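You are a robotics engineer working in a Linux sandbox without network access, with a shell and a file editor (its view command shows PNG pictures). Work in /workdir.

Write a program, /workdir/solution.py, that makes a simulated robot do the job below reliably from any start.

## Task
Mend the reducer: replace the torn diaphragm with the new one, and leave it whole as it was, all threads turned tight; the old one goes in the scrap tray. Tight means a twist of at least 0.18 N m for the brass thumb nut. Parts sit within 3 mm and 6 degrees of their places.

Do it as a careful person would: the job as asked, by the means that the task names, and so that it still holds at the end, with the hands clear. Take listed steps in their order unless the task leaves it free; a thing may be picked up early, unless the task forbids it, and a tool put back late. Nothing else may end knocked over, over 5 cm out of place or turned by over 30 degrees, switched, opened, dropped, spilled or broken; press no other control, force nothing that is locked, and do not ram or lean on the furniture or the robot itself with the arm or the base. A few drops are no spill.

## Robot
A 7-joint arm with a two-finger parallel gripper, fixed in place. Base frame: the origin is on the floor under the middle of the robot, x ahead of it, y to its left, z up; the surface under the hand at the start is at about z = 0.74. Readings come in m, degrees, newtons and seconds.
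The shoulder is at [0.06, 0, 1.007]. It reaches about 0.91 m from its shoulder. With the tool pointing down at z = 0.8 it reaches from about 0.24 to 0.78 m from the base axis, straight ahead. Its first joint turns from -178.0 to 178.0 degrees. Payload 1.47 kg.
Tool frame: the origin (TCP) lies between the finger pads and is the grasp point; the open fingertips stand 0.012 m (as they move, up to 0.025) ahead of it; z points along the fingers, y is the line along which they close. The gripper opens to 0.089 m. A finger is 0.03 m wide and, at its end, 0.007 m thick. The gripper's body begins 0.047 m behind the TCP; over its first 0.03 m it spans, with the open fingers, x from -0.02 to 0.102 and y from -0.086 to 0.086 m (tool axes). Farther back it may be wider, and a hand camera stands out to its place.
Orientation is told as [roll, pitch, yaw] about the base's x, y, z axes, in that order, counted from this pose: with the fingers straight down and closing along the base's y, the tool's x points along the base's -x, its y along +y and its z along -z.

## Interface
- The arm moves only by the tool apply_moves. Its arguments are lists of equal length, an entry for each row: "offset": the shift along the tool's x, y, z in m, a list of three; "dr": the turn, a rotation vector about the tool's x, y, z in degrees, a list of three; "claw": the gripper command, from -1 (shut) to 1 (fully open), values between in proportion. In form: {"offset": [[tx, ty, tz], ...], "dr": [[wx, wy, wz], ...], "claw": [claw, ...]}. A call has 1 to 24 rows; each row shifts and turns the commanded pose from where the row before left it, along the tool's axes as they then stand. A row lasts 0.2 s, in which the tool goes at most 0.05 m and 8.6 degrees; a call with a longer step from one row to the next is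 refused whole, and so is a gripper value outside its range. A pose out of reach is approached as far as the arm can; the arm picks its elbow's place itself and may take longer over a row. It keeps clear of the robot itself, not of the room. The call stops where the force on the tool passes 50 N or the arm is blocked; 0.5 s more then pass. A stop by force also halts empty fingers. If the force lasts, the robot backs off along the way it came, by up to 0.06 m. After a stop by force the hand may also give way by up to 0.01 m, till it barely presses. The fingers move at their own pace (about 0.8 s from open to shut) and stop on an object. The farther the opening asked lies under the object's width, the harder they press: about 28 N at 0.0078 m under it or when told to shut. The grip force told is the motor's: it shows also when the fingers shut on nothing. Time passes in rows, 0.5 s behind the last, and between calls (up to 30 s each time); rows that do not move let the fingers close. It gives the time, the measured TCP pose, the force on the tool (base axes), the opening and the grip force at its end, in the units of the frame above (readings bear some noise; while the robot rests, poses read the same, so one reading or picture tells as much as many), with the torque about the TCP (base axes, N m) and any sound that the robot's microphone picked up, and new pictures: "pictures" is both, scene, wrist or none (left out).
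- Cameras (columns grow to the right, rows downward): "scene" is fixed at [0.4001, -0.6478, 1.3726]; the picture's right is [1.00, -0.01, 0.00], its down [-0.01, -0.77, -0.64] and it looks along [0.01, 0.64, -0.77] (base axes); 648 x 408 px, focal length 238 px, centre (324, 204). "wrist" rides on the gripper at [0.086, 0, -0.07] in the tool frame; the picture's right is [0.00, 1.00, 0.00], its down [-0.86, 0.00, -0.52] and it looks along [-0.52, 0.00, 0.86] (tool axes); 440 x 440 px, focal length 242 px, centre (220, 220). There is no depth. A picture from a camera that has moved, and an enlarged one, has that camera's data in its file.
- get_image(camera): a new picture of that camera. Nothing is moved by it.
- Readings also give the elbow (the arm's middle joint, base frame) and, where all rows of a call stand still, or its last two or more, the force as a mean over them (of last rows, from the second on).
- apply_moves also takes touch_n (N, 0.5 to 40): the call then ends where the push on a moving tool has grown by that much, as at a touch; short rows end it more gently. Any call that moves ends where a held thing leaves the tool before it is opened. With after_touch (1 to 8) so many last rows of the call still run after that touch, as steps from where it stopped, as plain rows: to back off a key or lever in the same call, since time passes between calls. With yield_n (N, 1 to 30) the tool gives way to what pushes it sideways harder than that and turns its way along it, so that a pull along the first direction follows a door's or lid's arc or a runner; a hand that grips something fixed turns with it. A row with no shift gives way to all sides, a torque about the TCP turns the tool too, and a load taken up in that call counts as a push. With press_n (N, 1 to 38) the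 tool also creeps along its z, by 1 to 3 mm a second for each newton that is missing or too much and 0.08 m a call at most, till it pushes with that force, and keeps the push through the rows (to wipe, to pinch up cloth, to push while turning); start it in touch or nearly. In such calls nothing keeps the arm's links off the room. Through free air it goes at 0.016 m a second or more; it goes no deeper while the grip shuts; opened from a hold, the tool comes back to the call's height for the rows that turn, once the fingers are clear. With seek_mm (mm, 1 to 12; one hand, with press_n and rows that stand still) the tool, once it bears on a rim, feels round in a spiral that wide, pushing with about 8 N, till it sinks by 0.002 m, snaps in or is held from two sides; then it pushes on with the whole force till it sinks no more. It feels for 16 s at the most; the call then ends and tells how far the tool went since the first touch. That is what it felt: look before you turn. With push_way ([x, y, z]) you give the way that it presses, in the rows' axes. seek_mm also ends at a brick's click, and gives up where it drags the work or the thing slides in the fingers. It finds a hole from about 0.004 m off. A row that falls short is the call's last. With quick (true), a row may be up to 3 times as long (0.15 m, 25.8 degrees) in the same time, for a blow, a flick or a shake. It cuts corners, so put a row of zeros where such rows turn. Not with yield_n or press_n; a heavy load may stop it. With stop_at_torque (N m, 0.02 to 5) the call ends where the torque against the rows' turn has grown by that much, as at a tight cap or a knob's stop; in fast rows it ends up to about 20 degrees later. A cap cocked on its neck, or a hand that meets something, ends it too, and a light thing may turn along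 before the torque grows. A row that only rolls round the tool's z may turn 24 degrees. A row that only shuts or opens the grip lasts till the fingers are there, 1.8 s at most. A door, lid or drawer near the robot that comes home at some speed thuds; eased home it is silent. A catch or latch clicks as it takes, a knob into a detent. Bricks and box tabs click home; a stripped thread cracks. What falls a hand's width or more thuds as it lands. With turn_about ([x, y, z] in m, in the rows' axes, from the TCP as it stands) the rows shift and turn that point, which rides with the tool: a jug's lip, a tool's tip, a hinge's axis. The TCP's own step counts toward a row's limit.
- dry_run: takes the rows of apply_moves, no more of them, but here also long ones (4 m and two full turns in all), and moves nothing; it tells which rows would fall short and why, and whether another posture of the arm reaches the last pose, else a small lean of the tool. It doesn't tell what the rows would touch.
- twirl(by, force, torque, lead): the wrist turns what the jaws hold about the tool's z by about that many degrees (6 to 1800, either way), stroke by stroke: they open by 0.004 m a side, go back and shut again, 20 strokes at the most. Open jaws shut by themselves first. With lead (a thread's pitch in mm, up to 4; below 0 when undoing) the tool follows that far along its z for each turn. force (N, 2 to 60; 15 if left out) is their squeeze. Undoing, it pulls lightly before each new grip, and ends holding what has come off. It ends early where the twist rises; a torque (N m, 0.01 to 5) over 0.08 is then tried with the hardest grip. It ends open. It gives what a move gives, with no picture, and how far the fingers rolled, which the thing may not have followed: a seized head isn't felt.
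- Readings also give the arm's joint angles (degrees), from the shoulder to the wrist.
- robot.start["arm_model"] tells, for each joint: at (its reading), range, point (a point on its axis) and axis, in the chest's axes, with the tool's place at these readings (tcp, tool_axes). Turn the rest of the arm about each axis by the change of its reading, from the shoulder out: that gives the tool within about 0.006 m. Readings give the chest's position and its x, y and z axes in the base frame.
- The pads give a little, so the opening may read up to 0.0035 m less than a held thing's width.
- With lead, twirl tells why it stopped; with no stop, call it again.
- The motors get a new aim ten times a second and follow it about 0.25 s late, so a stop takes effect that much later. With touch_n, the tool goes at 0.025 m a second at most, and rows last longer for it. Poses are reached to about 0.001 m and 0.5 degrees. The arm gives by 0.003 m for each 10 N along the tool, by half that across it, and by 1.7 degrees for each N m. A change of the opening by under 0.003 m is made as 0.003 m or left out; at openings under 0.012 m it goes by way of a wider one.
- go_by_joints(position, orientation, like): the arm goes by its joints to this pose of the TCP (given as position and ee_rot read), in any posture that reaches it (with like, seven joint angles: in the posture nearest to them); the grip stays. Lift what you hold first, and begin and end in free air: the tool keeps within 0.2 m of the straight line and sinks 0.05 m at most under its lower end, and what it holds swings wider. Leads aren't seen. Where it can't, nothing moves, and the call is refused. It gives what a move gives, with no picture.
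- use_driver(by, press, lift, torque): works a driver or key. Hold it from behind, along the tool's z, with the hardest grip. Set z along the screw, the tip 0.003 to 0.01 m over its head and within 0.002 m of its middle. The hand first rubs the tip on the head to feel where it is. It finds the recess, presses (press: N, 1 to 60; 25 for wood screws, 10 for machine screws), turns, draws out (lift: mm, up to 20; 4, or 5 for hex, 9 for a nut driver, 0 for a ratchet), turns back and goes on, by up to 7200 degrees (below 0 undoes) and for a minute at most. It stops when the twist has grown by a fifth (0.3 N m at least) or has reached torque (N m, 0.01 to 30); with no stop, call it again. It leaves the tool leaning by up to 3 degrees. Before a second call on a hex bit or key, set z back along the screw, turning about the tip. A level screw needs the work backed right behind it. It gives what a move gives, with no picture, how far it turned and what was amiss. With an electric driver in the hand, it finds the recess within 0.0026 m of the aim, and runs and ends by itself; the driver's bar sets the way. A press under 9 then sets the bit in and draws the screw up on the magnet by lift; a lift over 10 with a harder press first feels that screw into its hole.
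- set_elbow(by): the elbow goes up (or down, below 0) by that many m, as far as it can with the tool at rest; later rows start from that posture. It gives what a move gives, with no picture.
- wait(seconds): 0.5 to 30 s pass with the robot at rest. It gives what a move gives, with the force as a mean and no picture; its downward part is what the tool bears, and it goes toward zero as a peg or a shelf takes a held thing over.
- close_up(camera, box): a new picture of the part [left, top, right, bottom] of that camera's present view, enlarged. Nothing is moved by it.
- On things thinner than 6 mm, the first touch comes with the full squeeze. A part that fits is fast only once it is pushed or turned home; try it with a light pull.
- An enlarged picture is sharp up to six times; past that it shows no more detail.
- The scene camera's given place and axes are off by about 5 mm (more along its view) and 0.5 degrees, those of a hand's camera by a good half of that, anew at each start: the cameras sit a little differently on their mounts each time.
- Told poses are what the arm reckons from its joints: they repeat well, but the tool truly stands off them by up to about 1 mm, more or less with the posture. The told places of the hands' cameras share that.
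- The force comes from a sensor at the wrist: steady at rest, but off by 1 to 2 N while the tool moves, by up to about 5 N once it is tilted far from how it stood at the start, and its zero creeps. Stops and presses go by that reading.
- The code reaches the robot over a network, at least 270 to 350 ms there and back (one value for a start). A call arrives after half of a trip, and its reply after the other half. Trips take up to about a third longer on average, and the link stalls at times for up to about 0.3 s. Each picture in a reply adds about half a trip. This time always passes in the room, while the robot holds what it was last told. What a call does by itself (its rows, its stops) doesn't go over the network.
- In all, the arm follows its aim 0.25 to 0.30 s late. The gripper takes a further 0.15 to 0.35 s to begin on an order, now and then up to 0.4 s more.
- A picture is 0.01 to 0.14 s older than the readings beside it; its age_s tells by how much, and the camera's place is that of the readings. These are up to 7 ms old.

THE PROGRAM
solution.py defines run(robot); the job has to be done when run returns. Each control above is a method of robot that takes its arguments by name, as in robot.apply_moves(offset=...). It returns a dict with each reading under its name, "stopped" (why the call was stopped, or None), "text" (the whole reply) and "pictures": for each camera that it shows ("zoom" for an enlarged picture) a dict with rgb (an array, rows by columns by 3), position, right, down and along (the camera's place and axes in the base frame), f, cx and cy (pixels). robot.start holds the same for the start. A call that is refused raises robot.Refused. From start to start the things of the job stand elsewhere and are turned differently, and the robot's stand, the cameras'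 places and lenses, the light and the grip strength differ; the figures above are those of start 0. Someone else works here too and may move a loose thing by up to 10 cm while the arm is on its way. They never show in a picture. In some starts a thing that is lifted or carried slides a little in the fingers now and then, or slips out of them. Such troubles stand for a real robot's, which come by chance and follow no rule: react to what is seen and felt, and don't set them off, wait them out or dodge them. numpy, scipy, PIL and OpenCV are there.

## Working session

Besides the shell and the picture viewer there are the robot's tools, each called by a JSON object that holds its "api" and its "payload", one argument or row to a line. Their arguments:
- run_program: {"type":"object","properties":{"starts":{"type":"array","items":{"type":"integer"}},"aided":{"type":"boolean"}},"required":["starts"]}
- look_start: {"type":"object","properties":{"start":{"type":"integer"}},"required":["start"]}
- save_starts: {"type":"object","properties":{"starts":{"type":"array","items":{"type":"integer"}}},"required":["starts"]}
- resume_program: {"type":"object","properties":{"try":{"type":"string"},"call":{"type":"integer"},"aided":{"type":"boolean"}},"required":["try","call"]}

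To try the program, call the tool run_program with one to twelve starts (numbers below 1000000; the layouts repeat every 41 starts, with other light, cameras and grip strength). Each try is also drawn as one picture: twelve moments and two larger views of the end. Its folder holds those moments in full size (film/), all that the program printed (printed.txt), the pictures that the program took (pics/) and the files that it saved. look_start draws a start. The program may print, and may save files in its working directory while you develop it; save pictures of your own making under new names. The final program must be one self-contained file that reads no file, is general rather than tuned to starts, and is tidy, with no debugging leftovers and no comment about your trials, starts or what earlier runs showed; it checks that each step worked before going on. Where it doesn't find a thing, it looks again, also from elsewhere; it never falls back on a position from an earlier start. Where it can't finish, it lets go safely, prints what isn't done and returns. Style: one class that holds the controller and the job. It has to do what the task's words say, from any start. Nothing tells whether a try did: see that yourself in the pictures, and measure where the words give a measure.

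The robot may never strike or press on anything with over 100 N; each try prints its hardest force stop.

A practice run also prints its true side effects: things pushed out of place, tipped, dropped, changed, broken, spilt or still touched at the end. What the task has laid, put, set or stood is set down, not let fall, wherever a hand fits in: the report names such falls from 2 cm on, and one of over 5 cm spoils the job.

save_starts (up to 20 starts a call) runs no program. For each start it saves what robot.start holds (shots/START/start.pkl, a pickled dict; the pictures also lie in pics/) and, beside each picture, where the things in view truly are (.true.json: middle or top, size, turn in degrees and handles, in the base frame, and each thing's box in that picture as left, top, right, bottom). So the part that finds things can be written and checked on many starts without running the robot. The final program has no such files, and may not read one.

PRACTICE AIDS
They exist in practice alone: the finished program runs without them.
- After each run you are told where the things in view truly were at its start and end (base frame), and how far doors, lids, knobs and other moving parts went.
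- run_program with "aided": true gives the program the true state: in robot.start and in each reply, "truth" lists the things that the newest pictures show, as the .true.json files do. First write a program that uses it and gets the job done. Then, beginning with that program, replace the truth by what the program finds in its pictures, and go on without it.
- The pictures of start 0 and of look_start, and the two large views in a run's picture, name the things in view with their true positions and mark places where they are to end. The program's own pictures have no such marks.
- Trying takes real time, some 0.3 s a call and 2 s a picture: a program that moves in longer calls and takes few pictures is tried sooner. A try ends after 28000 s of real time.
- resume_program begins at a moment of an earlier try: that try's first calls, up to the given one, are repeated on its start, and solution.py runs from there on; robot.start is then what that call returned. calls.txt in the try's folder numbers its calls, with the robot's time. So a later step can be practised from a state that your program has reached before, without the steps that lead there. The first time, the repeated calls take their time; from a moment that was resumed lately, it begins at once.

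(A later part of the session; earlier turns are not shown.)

```bash
cd /workdir && ls && wc -l src/* solution_v1.py && cat mk.sh && cat px2.py && diff -r src_v1 src | head -400
```

```text
L.sh
S.sh
base.py
chk.py
chk2.py
chk3.py
dev.py
e1.py
e10.py
e11.py
e12.py
e13.py
e14.py
e15.py
e16.py
e17.py
e18.py
e19.py
e2.py
e3.py
e4.py
e5.py
e6.py
e7.py
e8.py
e9.py
ed.py
gm.py
m.py
mk.sh
mont.py
mp.py
off.py
p1.py
p2.py
p3.py
pd.py
pics
pm.py
ps.py
pt.py
ptr.py
pw.py
px.py
px2.py
rt.py
runs
shots
solution.py
solution_v1.py
src
src_v1
src_v2
start0
t1.py
t10.py
t10b.py
t11.py
t12.py
t2.py
t3.py
t4.py
t5.py
t6.py
t7.py
t8.py
t9.pkl
t9.py
t9b.py
t_cal.py
t_coarse.py
t_col.py
t_map.py
tab.py
tq.py
tr.py
v.py
x1.py
x2.py
x3.py
   150 src/a_head.py
    20 src/b_init.py
    74 src/c_geom.py
   224 src/d_motion.py
   291 src/e_vision.py
   173 src/g_find.py
   197 src/i_parts.py
   301 src/k_handle.py
   138 src/n_nuts.py
   136 src/t_job.py
     4 src/z_main.py
  1635 solution_v1.py
  3343 total
#!/bin/bash
cd /workdir
if [ "$1" = final ]; then cat src/[a-z]_*.py > solution.py; else cat src/[a-y]_*.py dev.py $1 > solution.py; fi
python3 -c "import ast;ast.parse(open('solution.py').read())" && wc -l solution.py


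class Stress(Dev):
    arm=0
    def carry(s,goal):
        if s.arm and s.held.name in s.names:
            path=s.lowest_way(goal)[:-1]
            if len(path)>3:
                s.arm-=1
                w=np.array([(t@s.in_hand)[2,3]-s.bench for t in path]).clip(.002); k=s.rng.choice(len(path),p=w/w.sum())
                s.follow(path[:k+1],touch_n=8); c=s.claw; s.set_opening(s.opening+.008); s.feel(); s.claw=c; s.follow([s.tool]); s.log('DROP held'); s.held.grip_opening and s.lose_load()
        super().carry(goal)
    def strain(s,tool,part):
        r=super().strain(tool,part)
        if getattr(part,'kind','')=='nut' and not s.held and part.place is not None and s.gap(part.pose[:3,3],part.place[:3,3])>.08 and s.tilt(part.pose)>45 and not s.by_ends(tool,part.pose): r+=12
        return r
    def grip(s,part):
        if s.by_ends(s.tool,part.pose): s.log('DROP ends call',s.robot.n)
        super().grip(part)
    def steps(s):
        full=super().steps(); s.rng=np.random.default_rng(int(round(s.base[0,3]*20))*1000+int(round(s.base[1,3]*20))+SEED*100000)
        n0,n1,n2,old,new,seat,spring,cover=s.parts
        def arm(p): s.arm=1; s.names=[p.name]
        def lose(p):
            arm(p)
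            try:
                s.take(p,s.locate(p,s.least_lean(p))); s.carry(s.tool_for(s.facing(p.home),.021))
            except Setback as e: s.log('SETBACK',e)
        if MODE=='nut':
            n=s.parts[0]
            return [full[0],('take off',s.remove,n)]+[('lose',lose,n),('take off',s.remove,n)]*N
        A=lambda p:('arm',arm,p)
        if MODE=='cover': return full[:4]+[A(cover),full[4],full[5],full[6],A(old)]+full[7:11]+[A(cover),full[11],A(cover),full[4],A(cover),full[11]]
        if MODE=='seat': return full[:5]+[A(seat),full[5],full[6],full[7],A(new),full[8]]+[A(seat),full[9],full[10]]
        if MODE=='dia': return full[:7]+[A(old),full[7]]+[A(new),full[8],('take off',s.remove,new)]*N
Dev=Stress
MODE='nut'; N=3; SEED=5
diff -r src_v1/a_head.py src/a_head.py
11c11,12
< from itertools import combinations
---
> from contextlib import suppress
> from itertools import combinations, product
15a17
> from scipy.ndimage import binary_fill_holes, grey_closing
16a19
> from scipy.spatial.distance import cdist
20a24
> USUAL_BRIGHTNESS = 148
27c31,32
< SOFT_GRIP = 0.0115  # The opening that holds the new diaphragm by its pin without squashing it.
---
> NUT_PLAY = 0.0065
> SOFT_GRIP = 0.0115  # The opening that just holds the new diaphragm by its pin.
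30c35,38
< WRIST_REACH = 0.635
---
> WRIST_REACH = (0.19, 0.635)
> SPARE_REACH = 0.01  # Kept in reserve to make up for a part that sits askew in the fingers.
> MOST_TURN = 135
> LEAST_LEAN, MOST_LEAN = -32, 57
31a40,43
> CLEARANCE = 0.01
> PALM = list(product(np.linspace(-0.02, 0.102, 9), np.linspace(-0.086, 0.086, 11), [-0.047]))
> WRIST = [*product([-0.058], (-0.03, 0, 0.03), np.linspace(-0.085, -0.19, 6)),
>          *product([-0.11], (-0.05, 0, 0.05), (-0.22, -0.25))]
43,44c55,57
< TIGHT_TORQUE = 0.2
< AIMED_TORQUE = 0.25
---
> TIGHT_TORQUE = 0.21
> AIMED_TORQUE = 0.28
> PLATE_SIDE = 0.17
47a61,62
> TRAY_SLIDE = 0.025
> MOST_TRAY_SHIFT = 0.038
50,52c65,70
< # The parts. Solids are upright cylinders (x, y, radius, bottom, top), bores are the rims of holes
< # (x, y, radius, height). The fingers squeeze a band of the given width round the height "band",
< # their tips reaching down to "tips". A part looks the same when turned by its period (0: round).
---
> # The parts. Solids are upright cylinders (x, y, radius, bottom, top) whose edges show in pictures;
> # bulk is more of them that only hide things and take up room. Bores are the rims of holes (x, y,
> # radius, height). With blot, brass counts as one solid patch and only silhouettes are fitted. The
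> # fingers squeeze a band of the given width round the height "band", their tips reaching down to
> # "tips". A part looks the same when turned by its period (0: round). It counts as found when the
> # share "sure" of its outline lies on edges in two pictures.
55c73,74
<         solids=[(0, 0, 0.0127, 0.012, 0.025), (0, 0, 0.0105, 0.0, 0.003)],
---
>         solids=[(0, 0, 0.0127, 0.012, 0.025), (0, 0, 0.0105, 0.0, 0.003), (0, 0, 0.0068, 0.003, 0.012)],
>         bulk=[],
57c76,77
<         radius=0.013, height=0.025, width=0.026, band=0.0185, tips=0.008, period=0),
---
>         radius=0.013, height=0.025, width=0.026, band=0.0185, tips=0.008,
>         period=0, blot=False, topples=True, sure=0.62),
60a81
>         bulk=[(0, 0, 0.008, 0.043, 0.055)],
62c83,84
<         radius=0.072, height=0.055, width=0.048, band=0.03, tips=0.017, period=120),
---
>         radius=0.072, height=0.055, width=0.048, band=0.03, tips=0.017,
>         period=120, blot=False, topples=False, sure=0.45),
64a87
>         bulk=[],
66c89,90
<         radius=0.014, height=0.03, width=0.028, band=0.018, tips=0.007, period=0),
---
>         radius=0.014, height=0.03, width=0.028, band=0.018, tips=0.007,
>         period=0, blot=True, topples=True, sure=0.33),
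68c92,93
<         solids=[(0, 0, 0.0185, 0.0, 0.009), (0, 0, 0.0105, 0.009, 0.015)],
---
>         solids=[(0, 0, 0.0185, 0.0, 0.009)],
>         bulk=[(0, 0, 0.0105, 0.009, 0.015)],
70c95,102
<         radius=0.0185, height=0.015, width=0.037, band=0.005, tips=0.0018, period=0),
---
>         radius=0.0185, height=0.015, width=0.037, band=0.005, tips=0.0018,
>         period=0, blot=False, topples=True, sure=0.55),
>     "seat with spring": Record(
>         solids=[(0, 0, 0.0185, 0.0, 0.009), (0, 0, 0.0138, 0.01, 0.038)],
>         bulk=[],
>         bores=[],
>         radius=0.0185, height=0.039, width=0.037, band=0.005, tips=0.0018,
>         period=0, blot=True, topples=False, sure=0.6),
73a106
>         bulk=[],
75c108,109
<         radius=0.072, height=0.022, width=0.014, band=0.013, tips=0.0045, period=120),
---
>         radius=0.072, height=0.022, width=0.014, band=0.013, tips=0.0045,
>         period=120, blot=False, topples=False, sure=0.42),
76a111,125
> TOPPLED = 45  # A part that is tilted more than this has fallen over.
> 
> # The room that the reducer's body (plate, flange, posts, studs, fittings) and the tray take up. The
> # tray is gripped by a wall, whose width here includes the doubt about its place.
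> SQUARE = [point for step in np.linspace(-0.5, 0.5, 21) for side in (-0.5, 0.5)
>           for point in ((step, side), (side, step))]
> BODY = Record(
>     solids=[(0, 0, PLATE_SIDE / 2, 0.0, 0.01), (0, 0, 0.048, 0.0, FLANGE_HEIGHT)]
>     + [(x, y, radius, 0.0, top) for x, y in STUDS for radius, top in ((0.012, FLANGE_HEIGHT), (0.003, STUD_HEIGHT))]
>     + [(-out * x, -out * y, 0.016, 0.0, 0.045) for x, y in STUDS for out in (0.9, 1.2)],
>     bulk=[(x * (PLATE_SIDE - 0.03), y * (PLATE_SIDE - 0.03), 0.015, 0.0, 0.01) for x, y in SQUARE])
> TRAY = Record(
>     solids=[(0, 0, TRAY_SIDE / 2, -TRAY_FLOOR, 0.0)],
>     bulk=[(x * TRAY_SIDE, y * TRAY_SIDE, 0.005, 0.0, TRAY_HEIGHT - TRAY_FLOOR) for x, y in SQUARE],
>     width=0.012, band=0.024, tips=0.016)
80a130
> TUMBLED = (0.005, 0.005, 0.008, 12, 12, 12)
82a133,135
> # The share of a fitted outline that must lie on edges for a single picture to be trusted.
> LEAST_SHARE = 0.38
> 
84,85c137,138
< FEELERS = [np.zeros(3)] + [0.0009 * np.array([x, y, 0]) for x, y in
<                            ((1, 0), (-1, 0), (0, 1), (0, -1), (2, 0), (-2, 0), (1, 1.5), (-1, -1.5), (-1, 1.5), (1, -1.5))]
---
> FEELERS = [0.0009 * np.array([x, y, 0]) for x, y in
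>            ((0, 0), (1, 0), (-1, 0), (0, 1), (0, -1), (2, 0), (-2, 0), (1, 1.5), (-1, -1.5), (-1, 1.5), (1, -1.5))]
98d150
< 
diff -r src_v1/b_init.py src/b_init.py
17c17,18
<         self.base = self.tray = self.ground = self.bare = self.brightness = None
---
>         self.base = self.tray = self.ground = self.bare = self.room = None
>         self.tray_shift = np.zeros(3)
19c20
<         self.held = self.in_hand = None
---
>         self.scrap = self.held = self.in_hand = None
diff -r src_v1/c_geom.py src/c_geom.py
0a1
> 
3a5,8
>     def altered(record, **changes):
>         return Record(**{**vars(record), **changes})
> 
>     @staticmethod
27a33,38
>     def turn_between(a, b):
>         """The rotation vector that turns one direction into another."""
>         axis = np.cross(a, b)
>         return axis / (np.linalg.norm(axis) + 1e-12) * np.degrees(np.arctan2(np.linalg.norm(axis), np.dot(a, b)))
> 
>     @staticmethod
32a44,47
>     def gaps(points, point):
>         return np.linalg.norm(points[..., :2] - point[:2], axis=-1)
> 
>     @staticmethod
39a55,57
>     def turned(self, pose, centre, turn):
>         """The pose turned about a point by this rotation vector."""
>         return self.pose(centre, turn) @ self.pose(-centre) @ pose
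48a67,74
> 
>     def cylinders(self, shape, pose):
>         """Upright cylinders (x, y, radius, bottom, top) that enclose a shape in this pose."""
>         x, y, radius, bottom, top = np.transpose(shape.solids + shape.bulk)
>         x, y, z = self.apply(pose, np.column_stack([x, y, (bottom + top) / 2])).T
>         half, slant = (top - bottom) / 2, np.hypot(*pose[:2, 2])
>         rise = half * abs(pose[2, 2]) + radius * slant
>         return np.column_stack([x, y, np.hypot(radius, half * slant), z - rise, z + rise])
diff -r src_v1/d_motion.py src/d_motion.py
20c20
<     def reaches(self, tool):
---
>     def reaches(self, tool, stretch=0.0):
22c22
<         return np.hypot(np.hypot(x, y) - WRIST_ASIDE, z + WRIST_BEHIND) <= WRIST_REACH
---
>         return WRIST_REACH[0] <= np.hypot(np.hypot(x, y) - WRIST_ASIDE, z + WRIST_BEHIND) <= WRIST_REACH[1] + stretch
49,50c49,50
<         """Raise a Setback if the held part has left the fingers."""
<         if self.held and ("left the tool" in (stopped or "") or self.opening < 0.6 * self.held.shape.width):
---
>         """Raise a Setback if the held part has left the fingers or is caught on something."""
>         if self.held and ("left the tool" in (stopped or "") or self.opening < self.held.shape.width - 0.006):
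51a52,55
>         if self.held and np.linalg.norm(self.force) > 25:
>             name = self.held.name
>             self.release()
>             raise Setback(f"the {name} is caught")
53a58
>         """Give the held part up for lost. Whatever the fingers have shut on instead is set down."""
55a61,64
>         self.note(self.robot.wait(seconds=2))
>         if self.opening > part.grip_opening + 0.003:
>             self.move(self.raised(self.tool, self.bench - self.tool[2, 3]), 0.002, touch_n=3)
>         self.set_opening(self.opening + FINGER_PLAY)
80,81c89
<             tips = self.apply(goal, UP * TIP_AHEAD)
<             goal = self.pose(tips, turn) @ self.pose(-tips) @ goal
---
>             goal = self.turned(goal, self.apply(goal, UP * TIP_AHEAD), turn)
131,136c139,224
<         for more in range(0, 46, 3):
<             tool = self.hand(point, self.outward(point) if heading is None else heading, lean + more)
<             tool = self.overhead(tool @ self.pose(-ahead))
<             if self.reaches(tool):
<                 break
<         return tool
---
>         heading = self.outward(point) if heading is None else heading
>         tools = [self.overhead(self.hand(point, heading, lean + more) @ self.pose(-ahead))
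>                  for more in sorted(range(-24, 46, 3), key=abs)]
>         return next(filter(self.reaches, tools), tools[0])
> 
>     # ---------------------------------------------------------------- room for the hand
> 
>     @staticmethod
>     def finger_boxes(opening):
>         """Boxes in the tool frame, as pairs of corners, that enclose the fingers."""
>         inner = opening / 2 + 0.0004
>         tip = np.interp(opening, [0.03, 0.045, 0.06, FULL_OPENING], [0.025, 0.024, 0.0215, 0.0125])
>         sections = ((0.016, inner + 0.008, tip - 0.06, tip + 0.001), (0.016, inner + 0.014, tip - 0.06, tip - 0.015),
>                     (0.016, inner + 0.024, tip - 0.075, tip - 0.042), (0.02, 0.09, -0.1, tip - 0.064))
>         return [((-x, side * inner, back), (x, side * outer, front))
>                 for x, outer, back, front in sections for side in (-1, 1)]
> 
>     def intrusions(self, tool, part, margin, loaded=True):
>         """How deep points of the hand round a part, and of its load, reach into things grown sideways by margin."""
>         boxes = self.finger_boxes(part.shape.width)
>         if not loaded:
>             boxes += self.finger_boxes(part.shape.width + FINGER_PLAY)
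>         points = [(x, y, b[2]) for a, b in boxes
>                   for x in np.linspace(a[0], b[0], 5) for y in np.linspace(a[1], b[1], 3)]
>         probes = np.insert(self.apply(tool, points + PALM + WRIST), 2, 0.0, axis=1)
>         if loaded:
>             probes = np.vstack([probes, self.cylinders(part.shape, tool @ self.in_hand)[:, :4]])
>         things = [(BODY, self.base), (TRAY, self.tray)]
>         things += [(other.shape, other.pose) for other in self.parts if other is not part]
>         things = np.vstack([self.cylinders(shape, pose) for shape, pose in things if pose is not None])
>         near = cdist(probes[:, :2], things[:, :2]) < probes[:, 2:3] + things[:, 2] + margin
>         return np.where(near, things[:, 4], self.bench).max(axis=1) - probes[:, 3]
> 
>     def within_reach(self, tool):
>         """Whether the arm can come down to this pose from above."""
>         turn = abs(self.heading(tool) - self.outward(tool[:3, 3]))
>         return (turn <= MOST_TURN and self.lean(tool) < MOST_LEAN + 1
>                 and self.reaches(tool) and self.reaches(self.raised(self.overhead(tool), 0.01)))
> 
>     def strain(self, tool, part):
>         """How ill a tool pose at a part suits, for things in the way and for the turn of the wrist."""
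>         if not self.within_reach(tool):
>             return np.inf
>         turn = abs(self.heading(tool) - self.outward(tool[:3, 3]))
>         return np.maximum(self.intrusions(tool, part, 0.002, loaded=False) - 0.001, 0).sum() / 0.002 + turn / 90
> 
>     def hover(self, tool):
>         """The pose at the height where hand and load just pass over what is under them."""
>         load = self.cylinders(self.held.shape, tool @ self.in_hand)
>         cells = np.clip((load[:, :2] - self.ground[0, 0, :2]) / MAP_CELL + 0.5, 0, len(self.room) - 1).astype(int)
>         cluttered = np.any(self.room[cells[:, 1], cells[:, 0]] < load[:, 2] + CLEARANCE)
>         over_clutter = self.bench + 0.02 * cluttered - load[:, 3].min()
>         return self.raised(tool, max(self.intrusions(tool, self.held, CLEARANCE).max(), over_clutter) + CLEARANCE)
> 
>     def off_tray(self, point):
>         """How far a point lies outside the nearest wall of the tray, and that wall's outward direction."""
>         outward = max(self.circle(4) @ self.tray[:3, :3].T, key=(point - self.tray[:3, 3]).dot)
>         return (point - self.tray[:3, 3]) @ outward - TRAY_SIDE / 2, outward
> 
>     def chain(self, stops, step, turn):
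>         return [tool for a, b in zip(stops, stops[1:]) for tool in self.line(a, b, step, turn)]
> 
>     def lowest_way(self, goal):
>         """The path to goal, straight or round the reducer, that keeps the held part low and over open bench."""
>         def risk(tool):
>             load = (tool @ self.in_hand)[:3, 3]
>             cramped = self.off_tray(load)[0] < 0.04
>             return (load[2] - self.bench + 0.07 * cramped) ** 3 + (not self.reaches(tool))
> 
>         def exposure(stops):
>             return sum(risk(self.hover(tool)) for tool in self.chain(stops, 0.01, 180))
> 
>         level = self.raised(goal, self.tool[2, 3] - goal[2, 3])
>         straight = self.line(self.tool, level, 0.01)
>         halfway = straight[len(straight) // 2]
>         detours = [[self.tool, self.pose((point - halfway[:3, 3]) * (1, 1, 0)) @ halfway, level]
>                    for radius in (0.12, 0.16) for point in self.apply(self.base, radius * self.circle(24))]
>         stops = min([[self.tool, level]] + detours, key=lambda stops: exposure(stops) * (1 + 0.15 * len(stops)))
>         tools = np.array([self.hover(tool) for tool in [self.tool] + self.chain(stops, 0.005, 2.6)])
>         tools[:, 2, 3] = grey_closing(tools[:, 2, 3], 13, mode="nearest")
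>         path = self.chain([self.tool, *tools], 0.0051, 2.7)
>         return path[2:-1:3] + path[-1:]
> 
>     def carry(self, goal):
>         if not (self.follow(self.lowest_way(goal), touch_n=8) and self.move(goal, 0.005, touch_n=6)):
>             raise Setback("the arm was stopped on its way")
diff -r src_v1/e_vision.py src/e_vision.py
0a1
> 
63,71c64
<         inner = view.opening / 2 + 0.0004
<         tip = np.interp(view.opening, [0.03, 0.045, 0.06, FULL_OPENING], [0.025, 0.024, 0.0215, 0.0125])
<         boxes = [((-0.05, -0.2, -0.2), (0.042, 0.2, -0.058))]
<         for side in (-1, 1):
<             boxes += [((-0.016, side * inner, tip - 0.06), (0.016, side * (inner + 0.008), tip + 0.001)),
<                       ((-0.016, side * inner, tip - 0.06), (0.016, side * (inner + 0.014), tip - 0.015)),
<                       ((-0.016, side * inner, tip - 0.075), (0.016, side * (inner + 0.024), tip - 0.042)),
<                       ((-0.02, side * inner, -0.1), (0.02, side * 0.09, tip - 0.064))]
<         for corner, opposite in boxes:
---
>         for corner, opposite in self.finger_boxes(view.opening) + [((-0.05, -0.2, -0.2), (0.042, 0.2, -0.058))]:
78c71
<     def tint(rgb, colour, bench=1.0):
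---
>     def tint(rgb, colour, bench=USUAL_BRIGHTNESS):
93,94c86,87
<             "white": lambda: grey * ramp(light, 1.2, 1.4),
<             "black": lambda: grey * ramp(light, 0.85, 0.7),
---
>             "white": lambda: grey * ramp(light, 1.1, 1.3),
>             "black": lambda: grey * ramp(light, 0.9, 0.72),
96a90,95
>     @staticmethod
>     def balance(colours):
>         """The gains that turn the commonest of these colours grey."""
>         level = np.log(colours + 1)
>         return np.exp(np.median(level.mean(axis=1, keepdims=True) - level, axis=0))
> 
104a104,107
>     def disc(size):
>         return cv2.getStructuringElement(cv2.MORPH_ELLIPSE, (size, size))
> 
>     @staticmethod
114,116c117,120
<     def spot_score(self, colours, seen, colour, radius):
<         """How much each cell looks like the middle of a lone patch of this colour and radius (in cells)."""
<         patch = self.tint(colours, colour, np.median(colours[seen]) if seen.any() else 1.0)
---
>     def spot_score(self, plan, seen, colours, radius):
>         """How much each cell looks like the middle of a lone patch of these colours and this radius (in cells)."""
>         bench = np.median(plan[seen]) if seen.any() else USUAL_BRIGHTNESS
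>         patch = np.max([self.tint(plan, colour, bench) for colour in colours], axis=0)
131c135
<     def outline(self, shape, pose, view, silhouette=False):
---
>     def outline(self, shape, pose, view):
149c153
<                 only_outer = silhouette or top - bottom < 0.0025
---
>                 only_outer = shape.blot or top - bottom < 0.0025
170c174
<         for x, y, radius, bottom, top in shape.solids:
---
>         for x, y, radius, bottom, top in shape.solids + shape.bulk:
181,188c185,193
<         """The image in which a part's edges are sought. A spring counts as one solid patch."""
<         if part.kind != "spring":
<             return np.sqrt(view.rgb + 4) * 22
<         scale = view.f / np.linalg.norm(pose[:3, 3] - view.eye)
<         size = 2 * int(0.003 * scale) + 1
<         patch = cv2.morphologyEx(self.tint(view.rgb, part.colour), cv2.MORPH_CLOSE,
<                                  cv2.getStructuringElement(cv2.MORPH_ELLIPSE, (size, size)))
<         return np.dstack([cv2.GaussianBlur(patch, (0, 0), 1.2) * 80] * 3)
---
>         """The image in which a part's edges are sought."""
>         image = np.sqrt(view.rgb + 4) * 22
>         if not part.shape.blot:
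>             return image
>         if part.colour == "brass":
>             image[:] = 80
>         size = 2 * int(0.003 * view.f / np.linalg.norm(pose[:3, 3] - view.eye)) + 1
>         patch = cv2.morphologyEx(self.tint(view.rgb, "brass"), cv2.MORPH_CLOSE, self.disc(size))
>         return image * (1 - cv2.GaussianBlur(patch, (0, 0), 1.2)[..., None])
203c208
<         stride = max(1.0, 0.0005 * scale)
---
>         stride = max(1.0, 0.0005 * scale, reach * scale / 30)
212c217
<             points, tangents = self.outline(part.shape, guess, view, part.kind == "spring")
---
>             points, tangents = self.outline(part.shape, guess, view)
245c250,251
<         apparent size may give a little too, since blur and glare shift its edges.
---
>         apparent size may give a little too, since blur and glare shift its edges, and so may the
>         place of an earlier view, since the arm's errors change with its posture.
248c254
<         slack, change = np.append(slack, 0.0002 / part.shape.radius), np.zeros(7)
---
>         units, change = np.append(slack, 0.0002 / part.shape.radius), np.zeros(9)
251c257
<             by = by * slack
---
>             by = by * units
255,256c261,262
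<         for span in (0.0016, 0.0012, 0.0009, 0.0007, 0.0006, 0.0006):
<             pose, terms = moved(change), []
---
>         for span in (0.003, 0.0022) * (slack is TUMBLED) + (0.0016, 0.0012, 0.0009, 0.0007, 0.0006, 0.0006):
>             pose, nudged, terms = moved(change[:7]), [moved(change[:7] + 0.01 * unit) for unit in np.eye(7)], []
```

```bash
cd /workdir && cp solution_v1.py solution.py; ls src_v1 src_v2; cat src/[a-z]_*.py > /tmp/v2.py; diff solution_v1.py /tmp/v2.py
```

```text
src_v1:
a_head.py
b_init.py
c_geom.py
d_motion.py
e_vision.py
g_find.py
i_parts.py
k_handle.py
n_nuts.py
src
t_job.py
z_main.py

src_v2:
a_head.py
b_init.py
c_geom.py
d_motion.py
e_vision.py
g_find.py
i_parts.py
k_handle.py
n_nuts.py
t_job.py
z_main.py
17c17
< from scipy.ndimage import grey_closing
---
> from scipy.ndimage import binary_fill_holes, grey_closing
60a61,62
> TRAY_SLIDE = 0.025
> MOST_TRAY_SHIFT = 0.038
111c113,114
< # The room that the reducer's body (plate, flange, posts, studs, fittings) and the tray take up.
---
> # The room that the reducer's body (plate, flange, posts, studs, fittings) and the tray take up. The
> # tray is gripped by a wall, whose width here includes the doubt about its place.
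121c124,125
<     bulk=[(x * TRAY_SIDE, y * TRAY_SIDE, 0.005, 0.0, TRAY_HEIGHT - TRAY_FLOOR) for x, y in SQUARE])
---
>     bulk=[(x * TRAY_SIDE, y * TRAY_SIDE, 0.005, 0.0, TRAY_HEIGHT - TRAY_FLOOR) for x, y in SQUARE],
>     width=0.012, band=0.024, tips=0.016)
163a168
>         self.tray_shift = np.zeros(3)
431a437,441
>     def off_tray(self, point):
>         """How far a point lies outside the nearest wall of the tray, and that wall's outward direction."""
>         outward = max(self.circle(4) @ self.tray[:3, :3].T, key=(point - self.tray[:3, 3]).dot)
>         return (point - self.tray[:3, 3]) @ outward - TRAY_SIDE / 2, outward
> 
436c446,451
<         """The path to goal, straight or round the reducer, on which the held part would fall least far."""
---
>         """The path to goal, straight or round the reducer, that keeps the held part low and over open bench."""
>         def risk(tool):
>             load = (tool @ self.in_hand)[:3, 3]
>             cramped = self.off_tray(load)[0] < 0.04
>             return (load[2] - self.bench + 0.07 * cramped) ** 3 + (not self.reaches(tool))
> 
438,439c453
<             tools = [self.hover(tool) for tool in self.chain(stops, 0.01, 180)]
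<             return sum(((tool @ self.in_hand)[2, 3] - self.bench) ** 3 + (not self.reaches(tool)) for tool in tools)
---
>             return sum(risk(self.hover(tool)) for tool in self.chain(stops, 0.01, 180))
445c459
<                    for point in self.apply(self.base, 0.12 * self.circle(24))]
---
>                    for radius in (0.12, 0.16) for point in self.apply(self.base, radius * self.circle(24))]
454a469
> 
556a572,575
>     def disc(size):
>         return cv2.getStructuringElement(cv2.MORPH_ELLIPSE, (size, size))
> 
>     @staticmethod
641,642c660
<         patch = cv2.morphologyEx(self.tint(view.rgb, "brass"), cv2.MORPH_CLOSE,
<                                  cv2.getStructuringElement(cv2.MORPH_ELLIPSE, (size, size)))
---
>         patch = cv2.morphologyEx(self.tint(view.rgb, "brass"), cv2.MORPH_CLOSE, self.disc(size))
856a875
>         self.find_tray()
874a894,895
>         if self.apply(np.linalg.inv(self.base), part.home[:3, 3])[0] > STUD_CIRCLE / 2:
>             cost -= 0.5 * self.gaps(self.ground, self.tray[:3, 3])  # The far nut goes round the open side.
881,887c902,909
<         yellow = np.uint8((self.tint(colours, "brass") > 0.5) & seen)
<         yellow = cv2.morphologyEx(yellow, cv2.MORPH_OPEN, np.ones((3, 3)))
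<         for contour in cv2.findContours(yellow, cv2.RETR_EXTERNAL, cv2.CHAIN_APPROX_SIMPLE)[0]:
<             middle, sides, yaw = cv2.minAreaRect(contour)
<             if all(abs(side * cell - TRAY_SIDE) < 0.02 for side in sides):
<                 position = points[0, 0] + np.append(np.multiply(middle, cell), TRAY_FLOOR - TRAY_HEIGHT)
<                 return self.pose(position, UP * yaw)
---
>         yellow = np.uint8(binary_fill_holes((self.tint(colours, "brass") > 0.5) & seen))
>         for size in (31, 3):  # The coarser cut parts the tray from a nut that lies against it.
>             patches = cv2.morphologyEx(yellow, cv2.MORPH_OPEN, self.disc(size))
>             for contour in cv2.findContours(patches, cv2.RETR_EXTERNAL, cv2.CHAIN_APPROX_SIMPLE)[0]:
>                 middle, sides, yaw = cv2.minAreaRect(contour)
>                 if all(abs(side * cell - TRAY_SIDE) < 0.02 for side in sides):
>                     position = points[0, 0] + np.append(np.multiply(middle, cell), TRAY_FLOOR - TRAY_HEIGHT)
>                     return self.pose(position, UP * yaw)
1070a1093,1096
>         distance, outward = self.off_tray(centre)
>         if abs(distance) < 0.04:  # Seen along the tray's wall, the part stands out from it.
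>             along = np.cross(UP, outward)
>             aside = along * np.copysign(0.12, along @ (self.shoulder - centre))
1078c1104,1105
<         return self.raised(pose, max(0.0, self.bench - self.lowest(part, pose)))
---
>         over_bench = self.lowest(part, pose) - self.bench
>         return self.raised(pose, -over_bench) if over_bench < 0.004 * shape.topples else pose
1105a1133,1141
>     @staticmethod
>     def by_ends(tool, pose):
>         """Whether the fingers close along the axis of a part in this pose."""
>         return abs(tool[:3, 1] @ pose[:3, 2]) > 0.9
> 
>     def grip_point(self, part, pose, tool):
>         """The point of a part's axis that comes midway between the pads."""
>         return self.middle(part, pose) if self.by_ends(tool, pose) else self.apply(pose, UP * part.shape.band)
> 
1109c1145
<         band = self.apply(pose, UP * shape.band)
---
>         band = self.grip_point(part, pose, self.hand(pose[:3, 3], heading))
1113c1149
<             depth = shape.band - shape.tips
---
>             depth, overlap = shape.band - shape.tips, 0.0
1115c1151
<             depth = min(band[2] - self.lowest(part, pose) - 0.002, 0.015)
---
>             depth, overlap = min(band[2] - self.lowest(part, pose) - 0.002, 0.015), 0.0015
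1117c1153
<         aside = np.clip(PAD_HALF_WIDTH - depth / slope, 0, 0.01)  # Leaning pads reach deepest with one corner.
---
>         aside = np.clip(PAD_HALF_WIDTH - (depth - overlap) / slope, 0, 0.01)  # Leaning pads reach deepest at a corner.
1125c1161,1162
<         far. Where things are in the way, the hand may lean otherwise or grip with the edge of its pads.
---
>         far. Where things are in the way, the hand may lean otherwise, grip with the edge of its pads,
>         or take a lying nut by its ends.
1131c1168,1169
<                 headings = self.bearing(pose[:3, 2]) + np.array([0, 180])
---
>                 any_side = part.kind == "nut" and abs(self.tilt(pose) - 90) < 20
>                 headings = self.bearing(pose[:3, 2]) + np.arange(0, 360, 90 if any_side else 180)
1144,1145c1182,1184
<             beyond_tips = self.apply(np.linalg.inv(grasp) @ pose, UP * part.shape.band)[2] - TIP_AHEAD
<             cost += 300 * abs(offset) + 20000 * max(0.0, beyond_tips - 0.0005)
---
>             x, _, z = self.apply(np.linalg.inv(grasp) @ pose, UP * part.shape.band)
>             off_pads = max(0.0, z - TIP_AHEAD - 0.0005, abs(x) - PAD_HALF_WIDTH + 0.003)
>             cost += 300 * abs(offset) + 20000 * off_pads + 4 * self.by_ends(grasp, pose)
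1188,1189c1227,1229
<         band, axis = self.apply(in_hand, UP * part.shape.band), in_hand[:3, 2]
<         squared = self.turned(in_hand, band, self.turn_between(axis, axis * (1, 0, 1)))
---
>         band, axis = self.grip_point(part, in_hand, self.pose()), in_hand[:3, 2]
>         kept = (0, 1, 0) if self.by_ends(self.tool, part.pose) else (1, 0, 1)
>         squared = self.turned(in_hand, band, self.turn_between(axis, axis * kept))
1211a1252,1280
>     def slide_tray(self, shift):
>         """Take the tray by a wall and slide it on the bench."""
>         tray, self.tray = self.tray, None
>         wall = Record(name="scrap tray", shape=TRAY, blocked=[])
>         spots = [tray @ self.pose(turn=UP * turn) @ self.pose((along, side * TRAY_SIDE, 0))
>                  for turn, along, side in product(range(0, 360, 90), np.linspace(-0.05, 0.05, 5), (-0.5, 0.5))]
>         grasps = [self.grasp_pose(wall, spot, self.bearing(spot[:3, 0]), lean)
>                   for spot in spots for lean in range(0, 40, 5)]
>         grasp = min(grasps, key=lambda tool: self.strain(tool, wall) + self.lean(tool) / 20
>                     + 30 * abs(self.gap(tool[:3, 3], self.base[:3, 3]) - 0.15))
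>         self.tray = tray
>         self.travel(self.raised(grasp, 0.03), TRAY.width + FINGER_PLAY)
>         self.reach_down(wall, grasp)
>         self.set_opening(0.0)
>         self.move(self.pose(shift) @ self.tool, 0.003, touch_n=5)
>         self.tray_shift += self.tool[:3, 3] - grasp[:3, 3]
>         self.set_opening(TRAY.width)
>         self.find_tray()
> 
>     def make_room(self, part, grasp):
>         """If the tray is in the way of a grasp, slide it off the part a little and raise a Setback."""
>         distance, outward = self.off_tray(self.middle(part))
>         cramped = part.blocked or self.intrusions(grasp, part, 0.004, loaded=False).max() > 0.003
>         if cramped and 0 < distance < 0.04 and self.gap(self.tray_shift, outward * TRAY_SLIDE) < MOST_TRAY_SHIFT:
>             part.astray, part.blocked = True, []
>             self.find_tray()
>             self.slide_tray(-outward * TRAY_SLIDE)
>             raise Setback(f"the {part.name} lay against the scrap tray")
> 
1213a1283
>         self.make_room(part, grasp)
1238c1308,1309
<         swings = range(-36, 37, 3) if part.shape.topples else range(-15, 16, 3)
---
>         most = 0 if self.by_ends(self.tool, expected) else 36 if part.shape.topples else 15
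>         swings = range(-most, most + 1, 3)
1303a1375,1376
>         elif self.by_ends(self.pose(), self.in_hand):
>             self.set_down(self.righted(90))
1590c1663
<     def attempt(self, method, part, tries=8):
---
>     def attempt(self, method, part, tries=10):
```

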